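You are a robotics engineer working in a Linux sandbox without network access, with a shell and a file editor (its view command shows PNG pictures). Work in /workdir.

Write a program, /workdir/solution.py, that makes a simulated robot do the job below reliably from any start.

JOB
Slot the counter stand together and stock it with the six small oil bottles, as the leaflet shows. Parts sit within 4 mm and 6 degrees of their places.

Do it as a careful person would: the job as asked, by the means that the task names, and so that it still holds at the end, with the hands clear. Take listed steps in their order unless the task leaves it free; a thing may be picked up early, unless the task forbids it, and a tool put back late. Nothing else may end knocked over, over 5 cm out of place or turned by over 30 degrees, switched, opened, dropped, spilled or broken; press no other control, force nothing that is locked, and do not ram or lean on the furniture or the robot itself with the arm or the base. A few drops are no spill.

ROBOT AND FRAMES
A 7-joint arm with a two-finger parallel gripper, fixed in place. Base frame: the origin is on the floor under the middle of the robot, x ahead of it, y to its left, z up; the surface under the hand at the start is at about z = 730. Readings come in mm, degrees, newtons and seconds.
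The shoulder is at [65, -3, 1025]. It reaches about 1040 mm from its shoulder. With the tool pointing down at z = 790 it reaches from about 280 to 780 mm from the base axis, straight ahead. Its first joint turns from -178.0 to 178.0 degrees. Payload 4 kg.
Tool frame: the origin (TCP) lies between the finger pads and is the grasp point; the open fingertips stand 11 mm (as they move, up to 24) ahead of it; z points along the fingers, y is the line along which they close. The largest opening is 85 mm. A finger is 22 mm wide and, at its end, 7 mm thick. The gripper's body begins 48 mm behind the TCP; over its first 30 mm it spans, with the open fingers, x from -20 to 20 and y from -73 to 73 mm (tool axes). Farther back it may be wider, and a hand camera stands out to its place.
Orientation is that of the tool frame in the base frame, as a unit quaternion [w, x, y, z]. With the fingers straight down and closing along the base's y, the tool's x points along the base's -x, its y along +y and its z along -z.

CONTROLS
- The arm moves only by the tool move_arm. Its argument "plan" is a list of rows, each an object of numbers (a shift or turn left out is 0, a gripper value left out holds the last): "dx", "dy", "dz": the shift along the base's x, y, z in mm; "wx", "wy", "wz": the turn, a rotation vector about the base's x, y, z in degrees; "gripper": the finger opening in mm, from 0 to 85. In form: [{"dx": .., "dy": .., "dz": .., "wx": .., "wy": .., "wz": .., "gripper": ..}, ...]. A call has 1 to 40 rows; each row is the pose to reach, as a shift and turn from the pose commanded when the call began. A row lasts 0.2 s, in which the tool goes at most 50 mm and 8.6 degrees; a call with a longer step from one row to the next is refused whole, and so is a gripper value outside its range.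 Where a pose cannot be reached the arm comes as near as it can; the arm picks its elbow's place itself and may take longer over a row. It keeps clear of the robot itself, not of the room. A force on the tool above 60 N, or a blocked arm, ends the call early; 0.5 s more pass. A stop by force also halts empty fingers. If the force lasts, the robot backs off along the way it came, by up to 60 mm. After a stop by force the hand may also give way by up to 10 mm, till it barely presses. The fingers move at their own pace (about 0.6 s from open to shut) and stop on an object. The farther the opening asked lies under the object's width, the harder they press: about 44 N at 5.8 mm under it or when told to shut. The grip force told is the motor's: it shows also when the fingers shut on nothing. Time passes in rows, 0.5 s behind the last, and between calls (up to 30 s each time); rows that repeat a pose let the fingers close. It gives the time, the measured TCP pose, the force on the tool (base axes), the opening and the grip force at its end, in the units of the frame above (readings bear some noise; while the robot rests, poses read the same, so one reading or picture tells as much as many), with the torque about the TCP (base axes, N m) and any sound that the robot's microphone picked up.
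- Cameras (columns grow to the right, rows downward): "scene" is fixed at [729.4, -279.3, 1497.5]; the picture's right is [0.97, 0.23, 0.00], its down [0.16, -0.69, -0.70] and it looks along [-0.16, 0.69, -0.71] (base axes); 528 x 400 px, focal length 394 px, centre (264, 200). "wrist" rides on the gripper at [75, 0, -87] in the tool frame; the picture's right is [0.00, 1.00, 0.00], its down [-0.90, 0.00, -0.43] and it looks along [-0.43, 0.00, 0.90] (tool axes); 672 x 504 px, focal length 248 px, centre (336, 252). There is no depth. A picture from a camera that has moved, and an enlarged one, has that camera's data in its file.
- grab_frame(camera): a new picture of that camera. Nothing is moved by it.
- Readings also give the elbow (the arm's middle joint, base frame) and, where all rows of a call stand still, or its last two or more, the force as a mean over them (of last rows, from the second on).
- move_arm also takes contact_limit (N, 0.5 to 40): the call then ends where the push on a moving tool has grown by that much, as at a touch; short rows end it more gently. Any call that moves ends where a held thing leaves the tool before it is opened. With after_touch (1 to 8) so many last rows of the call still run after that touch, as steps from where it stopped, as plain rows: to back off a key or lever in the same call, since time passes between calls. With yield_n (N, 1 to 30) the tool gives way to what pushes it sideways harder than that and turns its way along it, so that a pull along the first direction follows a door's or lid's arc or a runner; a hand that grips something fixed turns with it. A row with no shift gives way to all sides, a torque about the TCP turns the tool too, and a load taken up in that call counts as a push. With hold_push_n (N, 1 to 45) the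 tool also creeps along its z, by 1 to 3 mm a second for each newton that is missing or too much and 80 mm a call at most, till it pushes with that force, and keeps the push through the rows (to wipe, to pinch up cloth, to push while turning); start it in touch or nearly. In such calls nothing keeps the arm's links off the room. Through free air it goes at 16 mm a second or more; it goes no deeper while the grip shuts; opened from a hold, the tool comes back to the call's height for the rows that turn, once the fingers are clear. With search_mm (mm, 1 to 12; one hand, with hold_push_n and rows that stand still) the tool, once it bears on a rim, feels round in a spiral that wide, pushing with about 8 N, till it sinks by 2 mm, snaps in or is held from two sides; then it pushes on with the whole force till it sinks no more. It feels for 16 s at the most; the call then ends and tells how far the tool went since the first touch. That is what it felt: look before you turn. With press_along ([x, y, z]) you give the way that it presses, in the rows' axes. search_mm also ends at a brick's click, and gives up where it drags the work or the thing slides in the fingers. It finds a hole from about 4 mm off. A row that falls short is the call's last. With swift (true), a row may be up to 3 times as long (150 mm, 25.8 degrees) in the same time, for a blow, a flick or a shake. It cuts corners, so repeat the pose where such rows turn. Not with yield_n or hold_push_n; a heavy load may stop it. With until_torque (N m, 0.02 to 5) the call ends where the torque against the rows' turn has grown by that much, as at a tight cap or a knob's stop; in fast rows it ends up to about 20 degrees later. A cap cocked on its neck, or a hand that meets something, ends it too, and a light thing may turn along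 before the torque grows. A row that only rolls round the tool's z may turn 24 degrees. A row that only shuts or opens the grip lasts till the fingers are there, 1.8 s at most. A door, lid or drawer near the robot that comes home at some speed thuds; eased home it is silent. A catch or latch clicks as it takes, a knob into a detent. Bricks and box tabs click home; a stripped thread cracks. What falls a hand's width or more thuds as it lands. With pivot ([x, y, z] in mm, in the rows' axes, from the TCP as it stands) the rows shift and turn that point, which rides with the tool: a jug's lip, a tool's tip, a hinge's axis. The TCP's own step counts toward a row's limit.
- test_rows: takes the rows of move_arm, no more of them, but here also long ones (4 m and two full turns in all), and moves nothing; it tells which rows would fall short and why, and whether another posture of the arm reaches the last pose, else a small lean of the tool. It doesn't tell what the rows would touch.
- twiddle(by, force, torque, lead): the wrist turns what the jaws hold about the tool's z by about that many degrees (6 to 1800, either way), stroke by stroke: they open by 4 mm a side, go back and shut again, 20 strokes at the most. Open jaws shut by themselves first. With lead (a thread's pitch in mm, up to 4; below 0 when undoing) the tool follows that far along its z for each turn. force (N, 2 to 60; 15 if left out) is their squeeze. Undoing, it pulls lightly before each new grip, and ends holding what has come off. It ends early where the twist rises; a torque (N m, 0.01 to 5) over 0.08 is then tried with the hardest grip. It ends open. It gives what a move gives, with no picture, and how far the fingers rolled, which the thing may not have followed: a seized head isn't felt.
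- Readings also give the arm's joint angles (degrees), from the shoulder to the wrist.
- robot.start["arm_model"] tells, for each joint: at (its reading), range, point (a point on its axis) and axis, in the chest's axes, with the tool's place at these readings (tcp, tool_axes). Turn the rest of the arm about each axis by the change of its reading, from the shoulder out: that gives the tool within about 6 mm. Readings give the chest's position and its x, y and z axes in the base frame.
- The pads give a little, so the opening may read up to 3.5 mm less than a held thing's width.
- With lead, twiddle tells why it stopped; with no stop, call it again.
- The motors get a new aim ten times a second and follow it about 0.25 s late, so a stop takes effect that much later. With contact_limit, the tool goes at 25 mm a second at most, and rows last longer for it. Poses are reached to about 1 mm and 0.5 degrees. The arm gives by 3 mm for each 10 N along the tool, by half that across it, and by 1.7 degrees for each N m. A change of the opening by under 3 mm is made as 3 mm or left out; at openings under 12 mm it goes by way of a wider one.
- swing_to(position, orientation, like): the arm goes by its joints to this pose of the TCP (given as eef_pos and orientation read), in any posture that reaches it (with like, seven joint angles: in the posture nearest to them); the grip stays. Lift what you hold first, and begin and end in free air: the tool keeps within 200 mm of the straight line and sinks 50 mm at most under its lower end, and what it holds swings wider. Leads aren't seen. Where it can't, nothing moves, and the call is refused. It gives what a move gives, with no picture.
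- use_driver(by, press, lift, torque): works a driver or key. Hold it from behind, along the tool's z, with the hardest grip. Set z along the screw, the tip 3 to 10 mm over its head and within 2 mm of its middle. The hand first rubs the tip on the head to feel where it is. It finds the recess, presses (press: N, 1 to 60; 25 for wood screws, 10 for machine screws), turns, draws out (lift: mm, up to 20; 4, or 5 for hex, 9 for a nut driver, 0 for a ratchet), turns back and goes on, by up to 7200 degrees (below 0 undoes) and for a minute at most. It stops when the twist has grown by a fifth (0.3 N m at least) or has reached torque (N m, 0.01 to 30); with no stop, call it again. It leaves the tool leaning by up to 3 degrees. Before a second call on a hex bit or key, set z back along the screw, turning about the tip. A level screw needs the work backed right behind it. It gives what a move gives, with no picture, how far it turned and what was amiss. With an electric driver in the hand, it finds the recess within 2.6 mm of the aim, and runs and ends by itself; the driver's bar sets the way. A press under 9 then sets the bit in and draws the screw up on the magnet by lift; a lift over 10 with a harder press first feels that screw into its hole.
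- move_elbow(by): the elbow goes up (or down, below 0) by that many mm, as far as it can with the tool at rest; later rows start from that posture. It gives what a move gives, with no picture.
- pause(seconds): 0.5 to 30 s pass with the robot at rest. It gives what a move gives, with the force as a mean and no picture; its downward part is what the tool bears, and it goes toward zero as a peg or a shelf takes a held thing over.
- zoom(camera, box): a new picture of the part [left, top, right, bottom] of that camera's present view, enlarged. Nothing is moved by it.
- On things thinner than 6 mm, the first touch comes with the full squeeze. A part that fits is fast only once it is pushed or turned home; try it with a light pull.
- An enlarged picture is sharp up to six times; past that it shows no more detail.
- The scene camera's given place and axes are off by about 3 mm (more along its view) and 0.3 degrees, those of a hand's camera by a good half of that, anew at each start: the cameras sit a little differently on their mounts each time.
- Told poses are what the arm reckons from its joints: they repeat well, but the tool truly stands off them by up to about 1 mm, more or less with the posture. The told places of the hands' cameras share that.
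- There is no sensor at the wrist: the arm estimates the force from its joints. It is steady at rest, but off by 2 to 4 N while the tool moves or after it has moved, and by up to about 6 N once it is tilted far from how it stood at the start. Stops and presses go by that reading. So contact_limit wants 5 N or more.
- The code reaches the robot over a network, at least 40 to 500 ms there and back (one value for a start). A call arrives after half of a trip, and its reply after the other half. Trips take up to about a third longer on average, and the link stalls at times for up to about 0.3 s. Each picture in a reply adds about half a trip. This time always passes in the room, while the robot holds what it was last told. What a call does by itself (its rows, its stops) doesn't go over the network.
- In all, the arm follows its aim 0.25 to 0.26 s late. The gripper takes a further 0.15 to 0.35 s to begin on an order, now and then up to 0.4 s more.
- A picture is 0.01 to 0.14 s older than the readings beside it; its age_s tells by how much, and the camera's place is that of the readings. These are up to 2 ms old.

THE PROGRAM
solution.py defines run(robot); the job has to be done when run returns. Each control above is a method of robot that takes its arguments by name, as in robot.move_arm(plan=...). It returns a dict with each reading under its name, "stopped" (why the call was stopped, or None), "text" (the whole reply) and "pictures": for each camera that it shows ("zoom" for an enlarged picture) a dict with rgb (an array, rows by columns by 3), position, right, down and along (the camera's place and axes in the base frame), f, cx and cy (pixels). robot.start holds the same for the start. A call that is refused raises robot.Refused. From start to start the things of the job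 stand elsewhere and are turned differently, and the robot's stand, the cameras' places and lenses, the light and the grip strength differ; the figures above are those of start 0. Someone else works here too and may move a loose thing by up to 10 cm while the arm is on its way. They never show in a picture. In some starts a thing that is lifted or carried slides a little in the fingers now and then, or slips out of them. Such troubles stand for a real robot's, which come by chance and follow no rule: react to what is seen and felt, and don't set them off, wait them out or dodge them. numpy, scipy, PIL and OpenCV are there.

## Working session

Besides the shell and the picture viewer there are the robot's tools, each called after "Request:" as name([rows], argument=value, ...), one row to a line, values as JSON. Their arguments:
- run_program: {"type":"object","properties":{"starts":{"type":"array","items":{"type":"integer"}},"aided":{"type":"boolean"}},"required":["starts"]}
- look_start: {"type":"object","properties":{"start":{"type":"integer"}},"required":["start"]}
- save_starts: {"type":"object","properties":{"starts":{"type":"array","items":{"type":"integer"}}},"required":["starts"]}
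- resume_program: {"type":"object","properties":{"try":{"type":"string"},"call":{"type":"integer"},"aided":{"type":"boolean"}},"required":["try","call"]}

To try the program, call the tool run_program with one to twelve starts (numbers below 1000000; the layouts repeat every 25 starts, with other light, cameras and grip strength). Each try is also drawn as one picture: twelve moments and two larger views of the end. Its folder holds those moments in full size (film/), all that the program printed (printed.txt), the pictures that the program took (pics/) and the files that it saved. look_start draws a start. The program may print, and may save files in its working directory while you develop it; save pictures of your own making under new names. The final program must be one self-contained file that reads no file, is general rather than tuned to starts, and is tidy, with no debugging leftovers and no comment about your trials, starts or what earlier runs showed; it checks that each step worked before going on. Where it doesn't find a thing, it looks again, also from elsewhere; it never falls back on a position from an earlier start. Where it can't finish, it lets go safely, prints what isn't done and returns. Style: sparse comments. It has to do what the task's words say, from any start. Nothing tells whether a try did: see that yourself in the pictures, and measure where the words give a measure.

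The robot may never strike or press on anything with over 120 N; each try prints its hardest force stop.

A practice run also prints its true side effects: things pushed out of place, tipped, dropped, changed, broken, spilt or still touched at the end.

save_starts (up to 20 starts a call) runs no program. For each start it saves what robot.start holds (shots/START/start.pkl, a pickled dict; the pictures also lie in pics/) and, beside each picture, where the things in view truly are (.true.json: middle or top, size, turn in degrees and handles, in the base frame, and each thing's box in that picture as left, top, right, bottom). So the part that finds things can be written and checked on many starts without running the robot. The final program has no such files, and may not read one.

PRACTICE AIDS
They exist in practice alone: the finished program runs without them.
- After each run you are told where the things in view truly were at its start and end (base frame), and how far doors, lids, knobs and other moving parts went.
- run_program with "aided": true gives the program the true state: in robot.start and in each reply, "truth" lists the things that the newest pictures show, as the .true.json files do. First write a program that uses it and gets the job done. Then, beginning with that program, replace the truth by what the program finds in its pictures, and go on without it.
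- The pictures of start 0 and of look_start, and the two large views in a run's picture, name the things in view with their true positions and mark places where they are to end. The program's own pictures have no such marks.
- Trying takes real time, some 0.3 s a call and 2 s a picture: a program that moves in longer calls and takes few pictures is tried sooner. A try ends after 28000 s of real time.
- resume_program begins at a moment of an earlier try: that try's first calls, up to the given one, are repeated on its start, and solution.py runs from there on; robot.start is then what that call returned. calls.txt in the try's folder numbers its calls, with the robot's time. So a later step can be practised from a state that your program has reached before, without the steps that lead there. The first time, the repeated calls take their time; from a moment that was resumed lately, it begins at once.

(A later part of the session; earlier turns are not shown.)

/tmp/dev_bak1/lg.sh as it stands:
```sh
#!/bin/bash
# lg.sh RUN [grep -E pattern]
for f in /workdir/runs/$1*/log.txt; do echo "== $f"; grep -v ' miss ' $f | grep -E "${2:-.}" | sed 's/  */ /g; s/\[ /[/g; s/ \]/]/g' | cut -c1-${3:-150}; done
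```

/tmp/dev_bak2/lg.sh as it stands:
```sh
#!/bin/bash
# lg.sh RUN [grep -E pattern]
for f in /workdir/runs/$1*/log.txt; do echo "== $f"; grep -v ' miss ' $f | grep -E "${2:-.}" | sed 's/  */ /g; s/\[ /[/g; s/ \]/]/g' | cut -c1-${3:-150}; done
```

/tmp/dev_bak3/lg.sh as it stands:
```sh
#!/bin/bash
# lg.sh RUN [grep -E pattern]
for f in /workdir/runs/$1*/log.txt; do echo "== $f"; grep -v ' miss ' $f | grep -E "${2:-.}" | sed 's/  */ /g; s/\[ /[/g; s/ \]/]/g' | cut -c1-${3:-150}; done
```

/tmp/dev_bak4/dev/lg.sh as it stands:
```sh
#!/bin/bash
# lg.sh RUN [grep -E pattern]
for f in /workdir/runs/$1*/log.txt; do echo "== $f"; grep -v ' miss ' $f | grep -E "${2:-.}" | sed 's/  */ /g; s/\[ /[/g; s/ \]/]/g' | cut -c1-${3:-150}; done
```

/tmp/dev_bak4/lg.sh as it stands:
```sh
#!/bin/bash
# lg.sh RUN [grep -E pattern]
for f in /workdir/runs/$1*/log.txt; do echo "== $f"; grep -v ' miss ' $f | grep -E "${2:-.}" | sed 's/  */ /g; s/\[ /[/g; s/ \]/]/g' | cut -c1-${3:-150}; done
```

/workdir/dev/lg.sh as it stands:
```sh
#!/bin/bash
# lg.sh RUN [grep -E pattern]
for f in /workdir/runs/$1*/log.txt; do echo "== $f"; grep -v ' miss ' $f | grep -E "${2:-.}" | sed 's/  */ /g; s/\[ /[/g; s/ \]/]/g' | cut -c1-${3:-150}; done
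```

```bash
cd /workdir && cat dev/d_arm.py dev/e_plan.py
```

```text
# ---------------------------------------------------------------- arm

SHOULDER = np.array([60., 0., 1025.])
UPPER_ARM, FOREARM, HAND, STRETCH = 421., 314., 309.5, 724.
MOUNT = frame(75, 0, -87, pitch=-25.5) @ frame(yaw=90)
TABLE, RACKED, OVERHEAD = 730., 742., 965.
GIVE = .65


class Trouble(Exception):
    pass


class Slipped(Trouble):
    pass


def bearing(T):
    return np.degrees(np.arctan2(T[1, 3] - SHOULDER[1], T[0, 3] - SHOULDER[0]))


def station(radius, angle, z, turn=0., lean=0.):
    """A tool pose by its distance and bearing from the shoulder."""
    x, y, _ = SHOULDER + apply(frame(yaw=angle), (radius, 0, 0))
    return tool_at(x, y, z, angle + turn, lean)


def heading(tool):
    return np.degrees(np.arctan2(tool[0, 1], -tool[1, 1]))


def posture(tool):
    """The joint angles at a tool pose, with the elbow up."""
    wrist = apply(tool, (0, 0, -HAND)) - SHOULDER
    d = norm(wrist)
    upper, lower = (np.degrees(np.arccos(np.clip((a * a + d * d - b * b) / (2 * a * d), -1, 1)))
                    for a, b in ((UPPER_ARM, FOREARM), (FOREARM, UPPER_ARM)))
    first, sink = np.degrees(np.arctan2(wrist[1], wrist[0])), np.degrees(np.arccos(wrist[2] / d))
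    hand = inv(frame(yaw=first, pitch=sink + lower)) @ tool
    fifth, sixth = np.degrees(np.arctan2(hand[1, 2], hand[0, 2])), np.degrees(np.arccos(np.clip(hand[2, 2], -1, 1)))
    seventh = wrap(180 - yaw_of(inv(frame(yaw=fifth, pitch=sixth)) @ hand))
    return np.array([first, sink - upper, 0, upper + lower, -fifth, sixth, seventh])


def tool_of(joints):
    return (frame(*SHOULDER, yaw=joints[0], pitch=joints[1]) @ frame(z=UPPER_ARM, pitch=joints[3])
            @ frame(z=FOREARM, yaw=-joints[4], pitch=joints[5]) @ frame(z=HAND, yaw=180 - joints[6]))


def slack(tool):
    """About how many mm the arm has to spare at a tool pose; below 0 where it cannot take it."""
    d, (fifth, sixth, seventh) = norm(apply(tool, (0, 0, -HAND)) - SHOULDER), np.abs(posture(tool)[4:])
    if sixth < 12:
        fifth, seventh = 0, abs(roll(tool))
    return min(STRETCH - d, d - 262, 4 * min(155 - fifth, 113 - sixth, 158 - seventh))


def twisted(tool):
    """Whether the wrist is so far round at a pose that the shortest turn may run it into its stops."""
    fifth, sixth, _ = np.abs(posture(within_reach(tool))[4:])
    return fifth > 60 and sixth > 12 or abs(roll(tool)) > 140


def within_reach(tool):
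    """The pose, drawn toward the robot as far as the arm's length asks."""
    wrist = apply(tool, (0, 0, -HAND)) - SHOULDER
    over = 1 - np.sqrt(max((STRETCH + 2) ** 2 - wrist[2] ** 2, 0)) / norm(wrist[:2])
    return shifted(tool, *(-max(over, 0) * wrist[:2]))


def roll(tool):
    return wrap(heading(tool) - bearing(tool))


def path(start, goal, step, turn=7.):
    """Poses from one tool pose to another, turning the way that the last joint has room for."""
    swing = roll(goal) - roll(start) + wrap(bearing(goal) - bearing(start))
    tilt = untwist(inv(start) @ frame(yaw=-swing) @ goal)[3:]
    shift = goal[:3, 3] - start[:3, 3]
    n = int(max(norm(shift) / step, (abs(swing) + norm(tilt)) / turn)) + 1
    poses = []
    for t in np.linspace(0, 1, n + 1)[1:]:
        T = frame(yaw=t * swing) @ start @ twist(np.r_[0, 0, 0, t * tilt])
        T[:3, 3] = start[:3, 3] + t * shift
        poses.append(T)
    return poses


def arc(start, goal, step):
    """Poses along a straight line that turn as the joints do when these go evenly, clear of their stops."""
    a, b = posture(within_reach(start)), posture(within_reach(goal))
    shift = goal[:3, 3] - start[:3, 3]
    n = int(max(norm(shift) / step, (np.abs(b - a).sum() + 50) / 6)) + 1
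    poses = []
    for t in np.linspace(0, 1, n + 1)[1:-1]:
        joints = a + t * (b - a)
        joints[5] += max(0, 55 - joints[5]) * min(1, abs(b - a)[4] / 120) * np.sin(np.pi * t)
        poses.append(tool_of(joints))
        poses[-1][:3, 3] = start[:3, 3] + t * shift
    return poses + [goal]


class Arm:
    """Moves the tool. Its pose is kept in step with the told pose of the wrist camera."""

    def __init__(self, robot):
        self.robot, self.offset = robot, np.zeros(3)
        self.note(robot.start)
        self.aim = self.pose

    def note(self, reply):
        w, x, y, z = reply['orientation']
        self.pose = frame(*(reply['eef_pos'] + self.offset))
        self.pose[:3, :3] = Rotation.from_quat([x, y, z, w]).as_matrix()
        self.width, self.joints = reply['gripper_width'], reply['joint angles']
        self.force, self.resting = np.array(reply['force']), False
        self.reply = reply  #dbg
        return reply.get('stopped')

    def rest(self):
        if not self.resting:
            self.note(self.robot.pause(seconds=.5))
            self.resting = True

    def adopt(self, pose):
        change = pose[:3, 3] - self.pose[:3, 3]
        self.offset, self.aim, self.pose = self.offset + change, shifted(self.aim, *change), pose

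    def follow(self, poses, **options):
        """Run through the poses; tells why the arm stopped early, if it did."""
        while poses:
            rows = [np.r_[T[:3, 3] - self.aim[:3, 3], untwist(T @ inv(self.aim))[3:]] for T in poses[:40]]
            rows = list(itertools.takewhile(lambda row: norm(row[3:]) < 150, rows))
            plan = [dict(zip(('dx', 'dy', 'dz', 'wx', 'wy', 'wz'), map(float, row))) for row in rows]
            stopped = self.note(self.robot.move_arm(plan=plan, **options))
            self.aim, poses = poses[len(rows) - 1], poses[len(rows):]
            miss = untwist(inv(self.aim) @ self.pose)
            log('      miss', self.pose[:3, 3] - self.aim[:3, 3], untwist(self.pose @ inv(self.aim))[3:], 'F', self.force, self.reply['torque'], 'j', self.joints, stopped or '')  #dbg
            if stopped:
                self.aim = self.pose
                if 'left the tool' in stopped:
                    raise Slipped('a part slipped out of the fingers')
                return stopped
            if norm(miss[:3]) > 9 or norm(miss[3:]) > 4:
                return 'it fell short'
            if not options:
                self.aim = self.aim @ twist(.15 * miss)

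    def run(self, poses):
        stopped = self.follow([within_reach(T) for T in poses])
        if stopped:
            raise Trouble(f'the arm was stopped: {stopped}')

    def go(self, goal, step=30.):
        self.run(path(self.aim, goal, step))

    def feel(self, goal, step, limit=8.):
        """Move till the goal or a touch; tells whether there was a touch."""
        return bool(self.follow(path(self.aim, goal, step, step), contact_limit=limit))

    def press_to(self, goal, limit):
        """Like feel, and then on by what friction and give have left of the way."""
        aim = goal
        for _ in range(3):
            if self.feel(aim, 1.5, limit) or norm((goal - self.pose)[:3, 3]) < .4:
                return
            aim = shifted(aim, *(.7 * (goal - self.pose)[:3, 3]))

    def swing(self, goal, like):
        """Go by the joints, into the posture that is nearest to `like`."""
        x, y, z, w = Rotation.from_matrix(goal[:3, :3]).as_quat().tolist()
        stopped = self.note(self.robot.swing_to(position=(goal[:3, 3] - self.offset).tolist(),
                                                orientation=[w, x, y, z], like=like.tolist()))
        self.aim = self.pose
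        log('swing', self.joints, like.round(), untwist(inv(goal) @ self.pose), stopped or '')  #dbg
        if stopped:
            raise Trouble(f'the arm was stopped: {stopped}')

    def fingers(self, opening):
        stopped = self.note(self.robot.move_arm(plan=[{'gripper': float(opening)}]))
        log('      fingers', opening, self.width, stopped or '')  #dbg


# ---------------------------------------------------------------- the plan

class Seat:
    """A part's place in the stand (x along the shelves, y to the back), and the heights where it enters a gap."""

    def __init__(self, shape, x, y, z, entries, yaw=0., dodge=0.):
        self.shape, self.entries, self.dodge = shape, entries, dodge
        self.depth, self.ledge = max(entries), min(entries)
        self.pose = frame(x, y, FOOT_HEIGHT - TAB + z, yaw)

    def way_down(self, z, bottom, radius):
        """Offsets along a narrow helix, which is slow at the entries, so that no edge sticks on a rim."""
        offsets = []
        while z > bottom:
            z = max(bottom, z - (.2 if any(-5.5 < z - entry < 2 for entry in self.entries) else 1.))
            angle, r = len(offsets) * np.pi / 4, radius * min(1., (z - bottom) / 1.5)
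            offsets.append((r * np.cos(angle), r * np.sin(angle), z))
        return offsets


FORK = (26, 14, 12)
STEPS = [*(Seat(PANEL, x, 0, 0, (TAB,), yaw=90) for x in (-SPAN, SPAN)),
         Seat(BRACE, 0, 39, 29, (45, 27, 18)),
         Seat(SHELF, 0, -39, 26, (38, 6), dodge=8), Seat(SHELF, 0, 39, 68, (38, 6), dodge=8),
         Seat(GREEN_RAIL, 0, 0, 86, FORK), Seat(YELLOW_RAIL, 0, -78, 44, FORK),
         *(Seat(GREEN_BOTTLE, x, 39, 74, (6,)) for x in POCKETS),
         *(Seat(YELLOW_BOTTLE, x, -39, 32, (6,)) for x in POCKETS),
         Seat(SIGN, 0, 78, 181, FORK)]
LEFT, RIGHT = PANELS = STEPS[:2]
KIT = (PANEL, *BOARDS, SHELF, GREEN_BOTTLE, YELLOW_BOTTLE)
RACK_SLOTS = {PANEL: 42., BRACE: 0., SIGN: 0., GREEN_RAIL: -42., YELLOW_RAIL: -42.}


def hold(x, tips, lean, width):
    """The tool over x, leaning toward +x, with the lowest corner of its fingers at the height `tips`."""
    a = np.radians(lean)
    return tool_at(x, 0, tips + fingertip(width) * np.cos(a) + 11 * abs(np.sin(a)), 0, lean)


class Grip:
    """A way to hold a part: the tool's pose and its way off in the part's frame, and how little it is liked.

    Only a firm grip is true enough for a seat; the others serve to set a fallen part upright.
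    """

    def __init__(self, cost, tool, width, opening, away, firm=False):
        self.cost, self.tool, self.firm = cost, tool, firm
        self.width, self.opening, self.away = width, opening, np.array(away, float)

    def rolled(self):
        return Grip(self.cost + .5, self.tool @ frame(yaw=180), self.width, self.opening, self.away)


def flat_grips(x, z, half, sides, width, leans):
    """Grips on the edges of a part that lies on a face, with the fingertips just over the table."""
    ways = []
    for face, side, lean in itertools.product((1, -1), sides, leans):
        table, a = twist((x, face * half, z, face * 90, 0, 0)) @ frame(yaw=side), np.radians(lean)
        tool = table @ hold((11 * np.cos(a) - fingertip(width) * np.sin(a)) * (lean > 0), .5, lean, width)
        ways.append(Grip(2 + abs(lean - 30) / 15 + abs(x) / 80, tool, width, width + 20, (0, -face * 45, 0)))
    return ways


@functools.lru_cache(None)
def grips(shape):
    """The ways to hold a part, best first."""
    top = shape.high[2]
    if shape is PANEL:
        ways = [Grip(abs(lean - 26) / 8, hold(2, 55, lean, 9), 9, 30, (0, 0, 70), True) for lean in (26, 34)]
        for x, z in ((0, 97), (78, 110), (78, 160)):
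            ways += flat_grips(x, z, 4.5, (90, 270), 22, (0, 22, 30, 38))
    elif shape is SHELF:
        ways = [Grip(abs(lean - 6) / 6 + abs(x) / 15, hold(x, 2, lean, 54), 54, 70, (0, 0, 50), not x)
                for lean in (-6, 0, 6) for x in (0, -60, 60)]
    elif shape.rounds:
        ways = [Grip(abs(lean - 15) / 10, hold(-16 * np.sin(np.radians(lean)), 100, lean, 2 * CAP), 2 * CAP, 42,
                     (0, 0, 35) if lean < 50 else (-42, 0, 0), lean < 50)
                for lean in (5, 15, 25, 33, 40, 46, 55, 65, 78, 90)]
    else:
        ways = [Grip(abs(lean - 16) / 8 + (25 - cover) / 6 + abs(x) / 10,
                     hold(x - .25 * lean, max(6, top - cover), lean, 6), 6, 22, (0, 0, top + 10), lean < 30)
                for lean in (16, 24, 35, 45, 54) for cover in (25, 18, 13) for x in (0, -25, 25, -50, 50)]
        for x in (0, -55, 55):
            ways += flat_grips(x, top / 2, 3, (0, 180), top, (0, 22, 30, 38))[:8]
    ways += [grip.rolled() for grip in ways if not grip.firm]
    ways = [grip for grip in ways if grip.firm or gap(body(grip.opening), grip.tool, shape, np.eye(4)) > 2]
    return sorted(ways, key=lambda grip: grip.cost)


POST_GRIPS = [Grip(abs(lean - 25) / 10, hold(78 - 16 * np.sin(np.radians(lean)), 188, lean, 9), 9, 30, (0, 0, 40), True)
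              for lean in (15, 25, 35, 45)]


def turns(shape):
    """Turns about the upright that leave a part looking the same."""
    return [frame(yaw=yaw) for yaw in range(0, 360, 15 if shape.rounds else 360 if shape is PANEL else 180)]


def nearest_turn(shape, place, pose):
    return max(turns(shape), key=lambda turn: np.sum((place @ turn)[:3, :3] * pose[:3, :3]))


def workable(base, margin):
    """Whether the arm reaches every seat of a stand at this pose."""
    def spare(seat, turn):
        tool = base @ seat.pose @ turn @ grips(seat.shape)[0].tool
        return min(slack(tool), slack(shifted(tool, z=seat.depth + 14)))
    return all(max(spare(seat, turn) for turn in turns(seat.shape)) > margin for seat in STEPS if not seat.shape.rounds)


def strain(pose, grip, rise):
    """How badly it suits the arm to hold a part at a pose, and to come there from above."""
    tool, hand = pose @ grip.tool, body(grip.opening).wire
    if np.any(apply(tool, hand)[:, 2] < TABLE + np.where(hand[:, 2] < -40, 5, .5)):
        return np.inf
    spare = min(slack(tool), slack(shifted(tool, z=rise)))
    above = (within_reach(shifted(tool, z=z)) for z in (50, 100, 160) if tool[2, 3] + z < 1000)
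    if spare <= 0 or any(slack(T) < -5 for T in above):
        return np.inf
    return max(0, 20 - spare) / 10 + abs(roll(tool)) / 120 + twisted(tool)


def room(pose, grip, things):
    """The least gap, up to 12 mm, that the open hand leaves to things on its way to a part at a pose."""
    tool, away, least = pose @ grip.tool, pose[:3, :3] @ grip.away, 12.
    near = [t for t in things if norm(t.middle()[:2] - apply(tool, (0, 0, -100))[:2]) < 350]
    for shift, thing in itertools.product((0 * away, .2 * away, .5 * away, away, away + (0, 0, 45)), near):
        if least > 1:
            least = gap(body(grip.opening), within_reach(shifted(tool, *shift)), thing.shape, thing.pose, least)
    return least


def headroom(points, things, floor, margin):
    """How far points have to rise to pass over a height and these things."""
    rise = floor - points[:, 2].min()
    for thing in things:
        longest = thing.pose[:3, np.argmax(norm(thing.pose[:2, :3], axis=0) * (thing.shape.high - thing.shape.low))]
        flat = frame(*thing.pose[:2, 3], 0, np.degrees(np.arctan2(longest[1], longest[0])))
        p = apply(inv(flat), points)
        for box in thing.shape.boxes:
            c = apply(inv(flat) @ thing.pose, corners(box))
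            over = np.all((p[:, :2] > c[:, :2].min(0) - 16) & (p[:, :2] < c[:, :2].max(0) + 16), axis=1)
            if over.any():
                rise = max(rise, c[:, 2].max() + margin - p[over, 2].min())
    return rise


def on_floor(shape, pose, floor):
    return shifted(pose, z=floor - apply(pose, np.vstack([shape.wire, shape.points]))[:, 2].min())


def settled(thing):
    """The part laid exactly level on the table or in a rack, if it nearly lies so."""
    shape, pose, middle = thing.shape, thing.pose, thing.middle()
    if shape.rounds:
        pose = pose @ frame(yaw=np.degrees(np.arctan2(-pose[2, 1], -pose[2, 0])))
    axis = pose[:3, np.abs(pose[2, :3]).argmax()]
    level = twist(np.r_[middle, np.degrees(np.cross(axis * np.sign(axis[2]), (0, 0, 1)))]) @ frame(*-middle) @ pose
    for floor in (TABLE, RACKED):
        rest = on_floor(shape, level, floor)
        if norm(apply(rest, shape.wire) - apply(pose, shape.wire), axis=1).max() < 3.5:
            return Thing(shape, rest)
    return Thing(shape, pose)
```

```bash
cd /workdir && cat dev/f_site.py dev/z_dbg.py
```

```text
# ---------------------------------------------------------------- the workplace

class Site:
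    """What is known of the table and the stand, and the looks and moves that find it out."""

    def __init__(self, robot):
        self.robot, self.arm = robot, Arm(robot)
        self.wide = robot.start['pictures']['wrist']
        self.wood = table_tint(self.wide['rgb'])
        self.lens = np.eye(4)
        self.base = self.ground = self.load = None
        self.loose, self.racks, self.placed = [], [], {}

    def built(self, but=None):
        return [Thing(seat.shape, self.base @ pose) for seat, pose in self.placed.items() if seat is not but]

    def surroundings(self, but=None):
        stand = [] if self.base is None else [Thing(FOOT, self.base)] + self.built(but)
        return [thing for thing in self.loose + self.racks if thing is not but] + stand

    def screens(self, but=None):
        """What may hide a part from the camera."""
        return [t for t in self.surroundings(but) if t.shape not in (FOOT, RACK)]

    def carried(self):
        return Thing(self.load.shape, self.arm.pose @ self.load.pose)

    def target(self, seat):
        """A seat's pose in the stand, following the parts that bear it as they really stand."""
        x, y, z = seat.pose[:3, 3]
        if seat.shape.rounds:
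            bearers = [(s, (x, y, z)) for s in self.placed if s.shape is SHELF and s.pose[1, 3] == y]
        else:
            bearers = [(s, (s.pose[0, 3], y, z + 15)) for s in PANELS if s in self.placed]
        if seat.shape is PANEL or not bearers:
            return seat.pose
        moves = np.array([apply(self.placed[s] @ inv(s.pose), p) - p for s, p in bearers])
        skew = np.degrees((moves[-1, 1] - moves[0, 1]) / (2 * SPAN))
        return shifted(seat.pose, *moves.mean(0)[:2]) @ frame(yaw=skew)

    def deviation(self, seat, pose):
        """How far a part at a pose is off a seat: a shift and a turn in the seat's axes."""
        place = self.base @ self.target(seat)
        return untwist(inv(place) @ pose @ inv(nearest_turn(seat.shape, place, pose)))

    def lean(self, panel):
        """How many degrees a panel leans to the right."""
        return np.degrees(self.placed[panel][0, 2])

    def seated(self, seat):
        """Whether a part sits in its place; for the sign, the stand must be upright too."""
        if seat not in self.placed:
            return False
        off = np.abs(self.deviation(seat, self.base @ self.placed[seat]))
        shift, tilt = (3.8, 4.) if seat.shape.rounds else (3., 3.) if seat.shape is PANEL else (3., 2.)
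        upright = seat.shape is not SIGN or abs(self.placed[seat][0, 3]) < 2.2
        return off[:3].max() < shift and off[4] < tilt and (off[3] < 5.5 or seat.shape is PANEL) and upright

    def lodged(self, seat, pose):
        """Whether a part stands in the gap that leads to its seat."""
        off = self.deviation(seat, pose)
        return abs(off[0]) < 13 and abs(off[1]) < 5 and -5 < off[2] < seat.depth - 2 and norm(off[3:5]) < 10

    def travel(self, goal):
        """Up, across and down: with an empty hand above everything, with a part no higher than need be."""
        arm, points = self.arm, body(round(self.arm.width)).wire
        if self.load:
            points = np.vstack([points, self.load.points()])
        things, floor = self.surroundings(), TABLE + 32 if self.load else OVERHEAD
        line = [arm.aim] + (arc if twisted(arm.aim) or twisted(goal) else path)(arm.aim, goal, 25)
        rises = ndimage.maximum_filter1d([headroom(apply(T, points), things, floor, 22) for T in line], 3)
        z = np.array([T[2, 3] for T in line]) + rises
        z = np.minimum(np.maximum.accumulate(z), np.maximum.accumulate(z[::-1])[::-1])
        z[0], z[-1] = max(z[0], arm.aim[2, 3]), max(z[-1], goal[2, 3])
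        k = np.arange(len(z))
        z = (z - 25. * np.abs(k - k[:, None])).max(1)
        line = [shifted(T, z=height - T[2, 3]) for T, height in zip(line, z)]
        log('  arc', round(min(slack(within_reach(T)) for T in line)), posture(goal).round()) if twisted(arm.aim) or twisted(goal) else 0  #dbg
        near = shifted(goal, z=min(90., line[-1][2, 3] - goal[2, 3]))
        arm.run(path(arm.aim, line[0], 25) + line[1:] + path(line[-1], near, 25))
        if near[2, 3] > goal[2, 3] + .1 and arm.feel(goal, 15, 12):
            raise Trouble('something is in the way')

    def straighten(self):
        """Rise, and take the posture with the elbow up."""
        arm = self.arm
        arm.follow([within_reach(T) for T in path(arm.aim, shifted(arm.aim, z=max(0., 1090 - arm.aim[2, 3])), 30)])
        if arm.pose[2, 3] < 1000:
            raise Trouble('the hand cannot rise')
        arm.fingers(30)
        goal = station(480, bearing(arm.aim), 1090)
        arm.swing(goal, posture(goal))

    def picture(self, around=None):
        """A wrist picture, enlarged around some points if these are given."""
        self.arm.rest()
        if around is None:
            picture = self.robot.grab_frame(camera='wrist')['pictures']['wrist']
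        else:
            size = np.array(self.wide['rgb'].shape[1::-1])
            q = apply(inv(self.arm.pose @ MOUNT @ self.lens), around)
            pixels = q[:, :2] / np.maximum(q[:, 2:], 1) * self.wide['f'] + (self.wide['cx'], self.wide['cy'])
            low, high = (pixels.min(0) - 14).clip(0, size), (pixels.max(0) + 14).clip(0, size)
            span = np.ceil(np.clip(((high - low) / size).max(), .25, 1) * 168) / 168 * size
            corner = np.round((low + high - span) / 2).clip(0, size - span)
            box = [int(round(v)) for v in (*corner, *(corner + span))]
            picture = self.robot.zoom(camera='wrist', box=box)['pictures']['zoom']
        view = View(picture, self.wood)
        self.arm.adopt(view.told @ inv(MOUNT))
        view.pose = view.told @ self.lens
        view.hand = [Thing(body(round(self.arm.width), False), self.arm.pose)]
        keep(self, view)  #dbg
        return view

    def tour(self, stations, around=None):
        views = []
        for pose in stations:
            self.travel(within_reach(pose))
            views.append(self.picture(around))
        return views

    def close_up(self, thing):
        """Enlarged pictures of a part that is between the fingers."""
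        shape, camera = thing.shape, self.arm.pose @ MOUNT
        points = apply(thing.pose, shape.points)
        seen = apply(inv(camera), points)
        rows = seen[:, 1] / seen[:, 2]
        shown = (seen[:, 2] > 0) & (rows > -1) & (rows < .3)
        shown &= ~hidden(points, camera[:3, 3], thing.pose, shape.boxes, -1.3)
        if shown.sum() < 2:
            return [self.picture()]
        middle = (rows[shown].min() + rows[shown].max()) / 2
        halves = [shown] if shape.rounds else [shown & (rows < middle), shown & (rows >= middle)]
        return [self.picture(points[half]) for half in halves]

    def detect(self, views, shape, z, around, count, earlier=()):
        """Up to `count` of a part that stands at height z or where it did before, and some doubtful ones."""
        search = Search(views, shape, self.screens())
        guesses = [t.pose for t in earlier if t.pose[2, 2] > .9999] + search.guesses(z, around, 600, count + 5)
        weighed = [search.weigh(guess, (10, 10, 0, 0, 0, 0 if shape.rounds else 4)) for guess in guesses]
        taken, found, doubtful = [t for t in self.surroundings() if t.shape is not RACK], [], []
        for merit, thing in sorted(weighed, key=lambda w: -w[0]):
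            if merit > .8 and not any(map(thing.overlaps, taken + found + doubtful)):
                log('  found' if len(found) < count and merit > 1.2 else '    weak', shape.name, round(merit, 2), thing.pose[:3, 3], round(yaw_of(thing.pose)), off(self, shape, thing.pose))  #dbg
                (found if len(found) < count and merit > 1.2 else doubtful).append(thing)
        return found, doubtful

    def examine(self, guess):
        """Look at a spot from several sides; gives the part that lies there in whatever pose, or None."""
        shape, spot = guess.shape, guess.middle()
        radius, angle = norm(spot[:2] - SHOULDER[:2]), bearing(frame(*spot))
        stations = [station(max(radius + out, 380), angle + np.degrees(aside / radius), 1035, lean=lean)
                    for out, aside, lean in ((-40, -150, 20), (-170, 0, 25), (-40, 150, 20), (40, 0, 5))]
        views = self.tour(stations, np.vstack([guess.points(), spot + ring(shape.radii.max() + 15, 0, 8)]))
        search = Search(views, shape, self.surroundings() if shape is SHELF else self.screens())
        flip = twist(np.r_[shape.middle, 180, 0, 0]) @ frame(*-shape.middle)
        poses = [t.pose for t in [guess] + Hull(search, spot, 180, 3).guesses(2)]
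        spread = np.r_[7, 7, 7, np.minimum(np.degrees(7 / shape.radii), 12) * (1, 1, not shape.rounds)]
        weighed = [search.weigh(pose @ turn, spread) for pose in poses for turn in (np.eye(4), flip)]
        merit, thing = max(weighed, key=lambda w: w[0])
        log('  examined', shape.name, np.array([w[0] for w in weighed]), thing.middle(), thing.pose[2, :3], off(self, shape, thing.pose))  #dbg
        for v in views: mark(v, shape, thing.pose, search.others)  #dbg
        if merit > 1 and not any(thing.overlaps(t) for t in self.screens() if t.shape is shape):
            return settled(thing)

    def calibrate(self):
        """Find how the camera really sits on the hand, from views of the foot."""
        radius, angle = min(norm(self.base[:2, 3] - SHOULDER[:2]), 620), bearing(self.base)
        views = self.tour([station(radius + lean, angle, 1005, turn, lean)
                           for turn, lean in ((135, 0), (45, 0), (0, 25), (-45, 0), (-135, 0))],
                          Thing(FOOT, self.base).points())
        start, x = fit(views, FOOT, self.base, (10, 10, 0, 0, 0, 3))[0], np.zeros(9)

        def foot(x):
            return start @ frame(x[6], x[7], 0, x[8])

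        def misses(x):
            return np.concatenate([(e.offsets(foot(x), e.view.told @ twist(x[:6])) - offset) * merit
                                   for e, offset, merit in found] + [x[:6] * (.3, .3, .3, 3, 3, 3)])

        for gate in (6, 4, 2, 1, .8):
            sets = [Edges(view, FOOT, foot(x), gate) for view in views]
            found = [(e, *e.match(foot(x), gate)) for e in sets if e.count]
            x = least_squares(misses, x, loss='soft_l1', f_scale=.5).x
            for view in views:
                view.pose = view.told @ twist(x[:6])
        support = fit(views, FOOT, foot(x), (1, 1, 0, 0, 0, .3))[1]
        log('lens', x, support)  #dbg
        if support > .55:
            self.lens, self.base = twist(x[:6]), foot(x)
        return support > .55

    def find_foot(self):
        scene = self.robot.start['pictures']['scene']
        eye, along = np.array(scene['position']), np.array(scene['along'])
        angle = bearing(frame(*(eye + along * (TABLE - eye[2]) / along[2])))
        for shift in (0, -40, 40, 0):
            self.base = None
            views = self.tour([station(560, angle + shift + a, 1090, lean=15) for a in (20, -20)])
            self.wood = table_tint(np.vstack([view.rgb for view in views]))
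            found, doubtful = self.detect(views, FOOT, TABLE, station(560, angle + shift, 0)[:2, 3], 1)
            for foot in (found + doubtful)[:1]:
                self.base = foot.pose
                if self.calibrate():
                    if abs(wrap(yaw_of(self.base) + 90 - bearing(self.base))) > 90:
                        self.base = self.base @ frame(yaw=180)
                    return
        raise Trouble('the foot was not found')

    def find_stand(self, views):
        """Search for a stand that has been moved."""
        before = self.base
        for self.base in Search(views, FOOT, []).guesses(TABLE, before[:2, 3], 200, 6):
            if abs(wrap(yaw_of(self.base) - yaw_of(before))) > 90:
                self.base = self.base @ frame(yaw=180)
            if self.sight_foot(views, 12):
                return
        self.base = before
        raise Trouble('the stand was not found again')

    def missing(self, shape):
        return sum(s.shape is shape and s not in self.placed for s in STEPS) - sum(t.shape is shape for t in self.loose)

    def take_stock(self):
        """Find the stand again, and all the parts that are not yet in it."""
        angle, views, earlier, doubtful = bearing(self.base), [], list(self.loose), []
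        for fan in ([(560, -34, 15), (700, -20, 32), (560, 0, 15), (700, 20, 32), (560, 34, 15)],
                    [(620, 50, 25), (420, 22, 10), (420, -22, 10), (620, -50, 25)]):
            views += self.tour([station(r, angle + a, 1090, lean=lean) for r, a, lean in fan])
            if not self.sight_foot(views, 8):
                self.find_stand(views)
            for shape in KIT:
                self.loose = [t for t in self.loose if t.shape is not shape]
                if self.missing(shape):
                    found, weak = self.detect(views, shape, RACKED if shape in RACK_SLOTS else TABLE, self.base[:2, 3],
                                              self.missing(shape), [t for t in earlier if t.shape is shape])
                    self.loose, doubtful = self.loose + found, weak[:1] + doubtful
            if not any(map(self.missing, KIT)):
                break
        for thing in self.loose:
            self.note_rack(thing)
        for shape in filter(self.missing, KIT):
            log('hunt', shape.name)  #dbg
            search = Search(views, shape, self.surroundings() if shape is SHELF else self.screens())
            guesses = Hull(search, self.base[:2, 3], 520, 6).guesses(3)
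            for guess in guesses + [t for t in earlier[::-1] + doubtful if t.shape is shape]:
                if self.missing(shape) and not any(guess.overlaps(t) for t in self.screens() if t.shape is shape):
                    self.loose += filter(None, [self.examine(guess)])
        if self.ground is None:
            points = np.vstack([t.points() for t in self.surroundings()])[:, :2]
            self.ground = cv2.convexHull(points.astype(np.float32))[:, 0]

    def note_rack(self, thing):
        """Place a rack by a part that stands in it; its y points toward the foot."""
        if thing.shape not in RACK_SLOTS or abs(thing.pose[2, 3] - RACKED) > .01:
            return
        pose = thing.pose @ frame(yaw=0 if (inv(thing.pose) @ self.base)[1, 3] > 0 else 180)
        rack = Thing(RACK, pose @ frame(0, -RACK_SLOTS[thing.shape], TABLE - RACKED))
        apart = [norm(rack.middle() - other.middle()) for other in self.racks]
        if min(apart, default=np.inf) < 6:
            self.racks[np.argmin(apart)] = rack
        elif min(apart, default=np.inf) > 170 and len(self.racks) < 2:
            self.racks.append(rack)

    def sight(self, thing, views, spread):
        """Correct a loose part's place and heading from pictures; tells whether they show it."""
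        shape = thing.shape
        turn = 0 if shape.rounds and thing.pose[2, 2] > .9 else spread / 2.5
        level = inv(thing.pose) @ frame(*thing.middle(), yaw_of(thing.pose))
        pose, support = fit(views, shape, thing.pose, (spread, spread, 0, 0, 0, turn), self.screens(thing), level)
        log('  sight', untwist(inv(thing.pose @ level) @ pose @ level), round(support, 2), off(self, shape, pose))  #dbg
        for v in views: mark(v, shape, pose, self.screens(thing))  #dbg
        if support > .6:
            thing.pose = pose
        return support > .6

    def sight_foot(self, views, spread):
        base, support = fit(views, FOOT, self.base, (spread, spread, 0, 0, 0, spread / 3), self.screens())
        log('  foot', untwist(inv(self.base) @ base), round(support, 2))  #dbg
        if support > .5:
            self.base = base
        return support > .5

    def sight_stand(self):
        """Correct the stand's pose from a look past the hand."""
        whole = Shape.joined([(FOOT, np.eye(4))] + [(s.shape, T) for s, T in self.placed.items() if not s.shape.rounds])
        view = self.picture()
        screens = [t for t in self.screens() if t.shape.rounds] + ([self.carried()] if self.load else [])
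        base, support = fit([view], whole, self.base, (5, 5, 0, 0, 0, 1.5), screens)
        log('  stand', untwist(inv(self.base) @ base), round(support, 2))  #dbg
        mark(view, whole, base, screens)  #dbg
        if support < .5:
            raise Trouble('the stand is not where it was')
        self.base = base

    def sight_held(self, firm):
        """See where the part sits in the fingers; tells whether it is seen there."""
        shape = self.load.shape
        views = self.close_up(self.carried())
        part, pads = self.carried().pose, inv(self.load.pose) @ frame(z=12)
        spread = 9, 1.5, 9, 2, 8, 2
        if firm:
            pads = frame(*pads[:3, 3])
            spread = ((0, 1.5, 9, 0, 0, 1) if shape in BOARDS else (.3, 1.5, 9, 1, 3, 0) if shape.rounds else
                      (2, 1.5, 9, 1, 6, 1))
        pose, support = fit(views, shape, part, spread, pivot=pads)
        log('  in hand', untwist(inv(part @ pads) @ pose @ pads), round(support, 2), off(self, shape, pose))  #dbg
        for v in views: mark(v, shape, pose)  #dbg
        if support > .5:
            self.load.pose = inv(self.arm.pose) @ pose
        return support > .5

    def inspect(self, sides=(0,)):
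        """Look at the stand from the front and measure where its parts sit; gives the seats that look empty."""
        stations = []
        for x in sides:
            options = [self.base @ tool_at(x, -back, z, 90, lean)
                       for back, z, lean in ((160, 290, 38), (110, 310, 28), (50, 340, 18), (20, 340, 8))]
            stations.append(max(options, key=lambda tool: min(slack(tool), 10)))
        views = self.tour(stations, np.vstack([t.points() for t in [Thing(FOOT, self.base)] + self.built()]))
        if not self.sight_foot(views, 6) and not self.sight_foot(views, 20):
            raise Trouble('the stand is not where it was')
        empty = []
        for seat in filter(self.placed.__contains__, STEPS):
            shape = seat.shape
            spread = ((1, 1.5, 5, 6, 1.5, .5) if shape is PANEL else (2, 1.5, 6, 2, 2, .5) if shape is SHELF else
                      (2, 2, 6, 3, 3, 0) if shape.rounds else (3, 1, 8, 1.5, 3, .3))
            guesses = [self.target(seat)]
            if norm(self.deviation(seat, self.base @ self.placed[seat])[:3]) > 2:
                guesses.append(self.placed[seat])
            pose, support = max((fit(views, shape, self.base @ guess, spread, self.screens(seat), frame(z=6))
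                                 for guess in guesses), key=lambda result: result[1])
            log('  sits', shape.name, untwist(inv(self.base @ seat.pose) @ pose), round(support, 2), off(self, shape, pose))  #dbg
            mark(views[0], shape, pose, self.screens(seat))  #dbg
            if support > .4:
                self.placed[seat] = inv(self.base) @ pose
            else:
                empty.append(seat)
        return empty


import pickle, time
np.set_printoptions(precision=2, suppress=True, linewidth=200)
_LOG, _VIEWS, _MARKS, _TRUTH, _CALLS = [], [], [], [[]], []
_NAMES = {'stand foot': FOOT, 'side panel': PANEL, 'cross brace': BRACE, 'yellow price rail': YELLOW_RAIL,
          'green price rail': GREEN_RAIL, 'sign board': SIGN, 'bottle shelf': SHELF,
          'small palm oil bottle': YELLOW_BOTTLE, 'small coconut oil bottle': GREEN_BOTTLE}


def log(*a):
    _LOG.append(f'[{len(_VIEWS)}|{len(_CALLS)}] ' + ' '.join(str(x) for x in a))


def keep(job, view):
    _VIEWS.append((view, job.arm.reply.get('time'), job.load and job.load.shape.name, job.load and job.load.pose, job.base, job.arm.width))


def mark(view, shape, pose, others=()):
    i = [k for k, v in enumerate(_VIEWS) if v[0] is view][0]
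    e = Edges(view, shape, pose, 1, others)
    _MARKS.append((i, shape.name, pose, e.pixels))


def truth(job, shape):
    return [(t['centre'], t['yaw'], t['tilt']) for t in _TRUTH[-1] if _NAMES.get(t['name']) is shape]


def off(job, shape, pose):
    d = [(np.array(c) - apply(pose, shape.middle), tilt) for c, yaw, tilt in truth(job, shape)]
    if not d:
        return ''
    e, tilt = min(d, key=lambda d: norm(d[0]))
    return f'err {(e @ pose[:3, :3]).round(1)} tilt {tilt}'


class Spy:
    def __init__(self, robot):
        self.robot, self.start, self.Refused = robot, robot.start, robot.Refused

    def __getattr__(self, name):
        def call(**k):
            r = getattr(self.robot, name)(**k)
            _CALLS.append(name)
            if name in ('zoom', 'grab_frame'):
                _TRUTH.append(r.get('truth') or [])
            if 'sound' in r.get('text', '') or 'heard' in r.get('text', ''):
                log('   SOUND', [l for l in r['text'].splitlines() if 'sound' in l or 'heard' in l])
            return r
        return call


def dump(job):
    open('log.txt', 'w').write('\n'.join(_LOG) + '\n')
    V = [dict(rgb=cv2.imencode('.png', v.rgb.astype(np.uint8))[1], told=v.told, pose=v.pose, f=v.f, centre=v.centre, wood=v.wood, width=w,
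              time=t, held=h, grip=g, base=b) for v, t, h, g, b, w in _VIEWS]
    pickle.dump((V, _MARKS), open('views.pkl', 'wb'))
    pickle.dump(_TRUTH[1:], open('truth.pkl', 'wb'))
    print([l[:90] for l in _LOG if 'TROUBLE' in l][:6], len(job.placed), 'done')
    print('views', len(V), 'time', job.arm.reply.get('time'), 'cpu', round(time.process_time()))


def tell(job):
    job.robot.pause(seconds=2)
    r = job.robot.grab_frame(camera='scene')
    for t in r.get('truth') or []:
        if t['name'] in _NAMES and t['tilt'] > 3:
            log('   LIES', t['name'], t['centre'], t['yaw'], t['tilt'])
            print('lies', t['name'], t['centre'], t['tilt'])


def built_truth(job):
    out = []
    for t in _TRUTH[-1]:
        p = apply(inv(job.base), t['centre'])
        if t['name'] in _NAMES and t['name'] != 'stand foot' and 'bottle' not in t['name'][-6:] and abs(p[0]) < 125 and abs(p[1]) < 95:
            out.append(f"{t['name'][:2]}({p[0]:.0f},{t['centre'][2]:.0f})t{t['tilt']}")
    return ' '.join(out)
```

```bash
cd /workdir && dev/lg.sh 029 'swept|plumbed|lean \[|TROUBLE|ends|stage|CAUGHT|AMISS' 170
```

```text
== /workdir/runs/029_start25/log.txt
[18|63] stage seat side panel 1
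[25|94] lean [-0.0] si(-93,842)t0
[25|94] stage seat side panel 1
[32|125] lean [-0.1, -0.3] si(-93,842)t0 si(97,842)t0
[32|125] stage seat cross brace 1
[38|153] swept [6.27 -0.03 17.93] [0.8 0.6 4.2] [-0.3, -0.03, -0.05] False
[38|154] swept [-3.69 -0.18 15.74] [2.7 -1.9 1.6] [0.06, -0.22, -0.05] False
[38|155] swept [-3.63 0.24 16.63] [0.2 -1.5 1.3] [0.16, -0.08, -0.11] False
[38|156] swept [-2.9 0.49 7.02] [-1.1 -1.3 8.3] [-0.33, 0.1, 0.04] False
[38|157] swept [-1.36 0.21 0.92] [-2.1 -0.3 10.6] [0.08, 0.12, 0.09] False
[39|162] lean [-2.7, -2.7] si(-98,842)t3 si(93,842)t3 cr(0,786)t0
[40|174] plumbed 0 [-1.3 -0.42 0.36] [-0.1 1.7 0.4]
[42|187] plumbed 0 [-1.4 -0.65 0.59] [-0.5 1.1 2.9]
[43|192] lean [-0.0, -0.2] si(-93,842)t0 si(96,842)t0 cr(2,786)t1
[43|192] stage lodged cross brace 2
[46|206] ends [2.76 3.49]
[47|212] lean [-0.0, -0.1] si(-94,842)t0 si(96,842)t0 cr(1,786)t1
== /workdir/runs/029_start26/log.txt
[12|40] stage seat side panel 1
[19|71] lean [0.2] si(-94,842)t0
[19|71] stage seat side panel 1
[26|102] lean [0.2, 0.1] si(-94,842)t0 si(96,842)t0
[26|102] stage seat cross brace 1
[32|130] swept [6.6 0.36 18.56] [-4. 0.2 4.6] [0.05, -0.56, 0.18] False
[32|131] swept [-3.85 0.23 16.78] [0.9 -0.9 1.4] [0.01, -0.38, 0.17] False
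[32|132] swept [-3.72 0.14 16.26] [-0.5 0.3 -0.2] [0.0, -0.4, 0.12] False
[32|133] swept [-2.58 0.18 6.88] [-1.8 1.4 6.8] [-0.25, -0.41, 0.04] False
[32|134] swept [-2.05 0.57 5.67] [-7.3 0.8 15.2] [-0.25, -0.27, -0.02] True
[33|139] lean [-3.8, -3.6] si(-101,842)t4 si(90,842)t3 cr(-2,790)t0
[34|149] plumbed 0 [-0.94 -0.14 0.1] [-2.9 1.1 0.1]
[36|161] plumbed 0 [-0.95 -0.74 0.16] [-1.8 -0.7 -0.2]
[37|166] lean [-0.1, -0.1] si(-95,842)t0 si(95,841)t0 cr(1,786)t1
== /workdir/runs/029_start28/log.txt
[16|52] stage seat side panel 1
[23|83] lean [0.1] si(-94,842)t0
[23|83] stage seat side panel 1
[30|114] lean [0.1, 0.1] si(-94,842)t0 si(96,842)t0
[30|114] stage seat cross brace 1
[36|142] swept [6.21 0.31 18.19] [-0.2 -2.2 3.8] [0.15, -0.13, -0.02] False
[36|143] swept [-3.88 0.15 16.4] [3.5 -3.2 1.6] [0.31, -0.18, -0.06] False
[36|144] swept [-3.73 0.14 16.09] [1.6 -1.3 0.4] [0.19, 0.0, -0.13] False
[36|145] swept [-2.96 0.79 7.5] [-0.7 -5. 7.5] [0.38, 0.05, -0.04] False
[36|146] swept [-1.48 0.98 2.26] [-2.6 -2.5 9.4] [0.34, 0.35, -0.1] False
[37|151] lean [-2.6, -2.1] si(-98,842)t3 si(92,842)t2 cr(-0,787)t1
[38|163] plumbed 0 [-0.67 0.63 0.21] [-0.3 -0.7 -0.2]
[40|177] plumbed 0 [-0. -0.26 0.59] [-1. -0.8 3.9]
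[41|182] lean [-0.0, 0.2] si(-93,842)t0 si(96,842)t0 cr(1,786)t1
== /workdir/runs/029_start30/log.txt
[18|62] stage seat side panel 1
[25|93] lean [0.0] si(-95,842)t0
[25|93] stage seat side panel 1
[32|124] lean [0.1, 0.0] si(-95,841)t0 si(95,842)t0
[32|124] stage seat cross brace 1
[38|152] swept [7.14 0.48 17.84] [-0.9 1.7 3.8] [-0.18, -0.12, 0.08] False
[38|153] swept [-3.54 0.48 16.35] [2.3 0.1 1.1] [-0.12, -0.12, 0.08] False
[38|154] swept [-3.66 0.24 16.04] [0.7 2.6 -1.6] [-0.11, -0.1, 0.07] False
[38|155] swept [-3.34 0.62 9.33] [-0.8 3.2 1.9] [-0.4, -0.1, -0.02] True
[38|156] swept [-1.91 0.79 5.03] [-6.7 4.1 14.6] [-0.4, 0.13, -0.1] True
[39|161] lean [-3.7, -3.4] si(-101,842)t4 si(89,842)t3 cr(-2,790)t0
[40|173] plumbed 0 [-0.3 0.06 0.22] [-2. 3.7 0.7]
[42|187] plumbed 0 [-0.72 0.6 0.84] [0.4 0.7 3.1]
[43|192] lean [-0.2, 0.1] si(-95,842)t0 si(95,841)t0 cr(-0,786)t1
== /workdir/runs/029_start31/log.txt
[16|52] stage seat side panel 1
[23|83] lean [0.0] si(-94,842)t0
[23|83] stage seat side panel 1
[30|114] lean [0.1, -0.1] si(-94,842)t0 si(96,841)t0
[30|114] stage seat cross brace 1
[36|142] swept [6.9 0.16 18.91] [-1.6 -1.5 6.9] [0.01, 0.04, 0.16] False
[36|143] swept [-0.66 0.07 17.82] [0.7 -4.1 5.3] [-0.27, -0.09, 0.08] False
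[36|144] swept [-0.8 0.06 17.82] [0.2 -1.8 3.9] [-0.28, -0.12, 0.03] False
[36|145] swept [-0.56 -0.06 17.83] [0.1 -1.3 2.1] [-0.18, -0.09, 0.03] True
[36|146] swept [-0.44 0.33 17.73] [-0.9 -1.7 2.3] [-0.19, -0.06, -0.02] True
[37|151] lean [-5.1, -5.0] si(-103,842)t5 si(87,842)t5 cr(1,803)t1
[38|163] plumbed 0 [-0.25 -1.12 1.] [-2.6 -0.4 -0.8]
[40|177] plumbed 0 [-0.18 -0.31 0.72] [-2.5 -0.4 -0.7]
[41|182] lean [0.2, 3.2] si(-94,843)t0 si(102,842)t3 cr(5,804)t1
[42|192] plumbed 0 [-0.02 -1.12 0.36] [-2.2 -3.2 -1.2]
[44|206] plumbed 0 [0.1 -0.84 0.32] [-3.1 -1.3 -0.2]
[45|211] lean [0.2, 2.0] si(-94,842)t0 si(99,842)t2 cr(4,803)t1
[46|223] plumbed 0 [0.1 -0.3 0.86] [-3. -2.9 1.9]
[48|237] plumbed 0 [0.21 0.19 0.45] [-1.3 1.2 -0.6]
[49|242] lean [0.3, 1.4] si(-94,842)t0 si(98,842)t2 cr(5,803)t1
[49|242] stage lodged cross brace 2
[52|256] ends [17.5 17.82]
[52|260] swept [5.81 0.44 19.12] [-0.4 -1. 3.1] [-0.07, 0.12, 0.19] False
[52|261] swept [-2.99 0.29 16.54] [1.2 -3.3 1.9] [0.09, -0.25, 0.19] False
[52|262] swept [-2.78 0.38 16.54] [-0.9 -2.1 1.5] [0.03, -0.27, 0.14] False
[52|263] swept [-1.87 0.52 5.14] [-2.5 -4.8 5.4] [0.25, -0.41, 0.45] False
[52|264] swept [-0.91 0.48 0.55] [-5.3 -1.7 11.9] [0.11, -0.3, 0.37] False
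[53|269] lean [-2.4, -2.3] si(-98,842)t2 si(92,842)t2 cr(-0,786)t0
[54|281] plumbed 0 [-0.77 -0.69 0.28] [-5.1 0.2 0.3]
[56|295] plumbed 0 [-0.37 -0.13 0.17] [-2.5 -0.1 -1.3]
[57|300] lean [0.0, 0.9] si(-94,842)t0 si(98,842)t1 cr(1,786)t1
== /workdir/runs/029_start33/log.txt
[16|52] stage seat side panel 1
[23|83] lean [0.2] si(-94,842)t0
[23|83] stage seat side panel 1
[30|114] lean [0.2, 0.1] si(-94,842)t0 si(97,842)t0
[30|114] stage seat cross brace 1
[36|142] swept [7.2 0.23 19.3] [0.2 -0.6 4.1] [0.44, 0.11, 0.1] False
[36|143] swept [-0.98 -0.2 18.43] [4.9 -4.6 2.9] [0.61, -0.12, 0.02] False
[36|144] swept [-0.8 -0.13 18.43] [1.5 -3.2 3.6] [0.53, -0.19, 0.04] False
[36|145] swept [-0.7 -0.21 18.43] [3.4 -2.9 0.3] [0.52, -0.01, 0.02] True
[36|146] swept [-0.47 -0.02 18.43] [1.7 -2.2 0.9] [0.56, 0.29, -0.08] True
[37|151] lean [-5.1, -4.9] si(-102,842)t5 si(89,842)t5 cr(3,803)t1
[38|162] plumbed 0 [0.39 0.23 0.13] [-1.2 -3. -0.3]
[40|174] plumbed 0 [0.06 -0.33 0.19] [0.1 -2.1 -0.6]
[41|179] lean [-0.0, 0.9] si(-94,842)t0 si(98,842)t1 cr(8,803)t1
[41|179] stage lodged cross brace 2
[44|193] ends [17.74 17.43]
[44|197] swept [6.74 0.43 18.66] [-0.2 0.4 4.1] [0.09, 0.05, 0.01] False
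[44|198] swept [-1.92 -0.53 17.46] [3.1 -4. 1.4] [0.54, -0.11, 0.16] False
[44|199] swept [-1.89 -0.44 17.47] [1.3 -2.6 1.8] [0.49, -0.21, 0.11] False
[44|200] swept [-1.77 -0.36 17.26] [0.1 -3.7 0.4] [0.39, -0.04, 0.04] True
[44|201] swept [-1.32 -0.06 17.19] [0.7 -3. 0.9] [0.31, 0.17, -0.02] True
[45|206] lean [-5.3, -5.0] si(-103,842)t5 si(89,842)t5 cr(1,803)t1
[46|218] plumbed 0 [-0.73 0.24 0.11] [-1.5 -1.3 0.4]
[48|232] plumbed 0 [-0.21 -0.15 0.28] [-2. -1.6 2.3]
[49|237] lean [0.1, 0.8] si(-93,842)t0 si(98,842)t1 cr(5,803)t1
[49|237] stage lodged cross brace 3
[52|251] ends [17.51 18.16]
[52|256] swept [7.41 0.78 18.86] [-0.3 -1.4 6.] [0.54, 0.3, 0.16] False
[52|257] swept [-0.86 -0.43 17.88] [2.5 -0.7 1.2] [0.31, -0.16, 0.03] False
[52|258] swept [-0.96 -0.31 17.88] [0.5 -0.2 2.5] [0.22, -0.18, -0.06] False
[52|259] swept [-1. -0.34 17.69] [0.9 -0.6 1.9] [0.35, -0.08, -0.1] True
[52|260] swept [-0.86 0.1 17.6] [-0.8 -0.4 3.4] [0.09, 0.14, -0.18] True
[53|265] lean [-4.7, -5.4] si(-102,842)t5 si(88,842)t5 cr(0,803)t1
[54|277] plumbed 0 [-0.71 0.76 0.86] [0.6 -0.6 3.7]
[56|289] plumbed 0 [-0.8 0.57 0.06] [-1.2 -1.6 -0.5]
[57|294] lean [0.1, 0.1] si(-94,842)t0 si(97,842)t0 cr(4,803)t1
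[57|294] stage lodged cross brace 4
[60|308] ends [17.57 17.87]
[60|312] swept [7.17 1.04 19.78] [-1.2 0.9 4.6] [0.2, 0.04, 0.08] False
[60|313] swept [-2.57 -0.17 17.] [4.1 -1.6 2.4] [0.46, 0.09, -0.02] False
[60|314] swept [-2.49 -0.06 16.99] [1.3 -1.3 3.6] [0.39, 0.14, -0.04] False
[60|315] swept [-2.62 0.09 16.59] [1.3 -1.3 0.6] [0.31, 0.15, -0.07] True
[60|316] swept [0.22 0.16 0.38] [-4.5 -1.9 7.9] [0.31, 0.05, 0.07] False
[61|321] lean [-0.0, -0.1] si(-94,842)t0 si(96,841)t0 cr(1,786)t0
```

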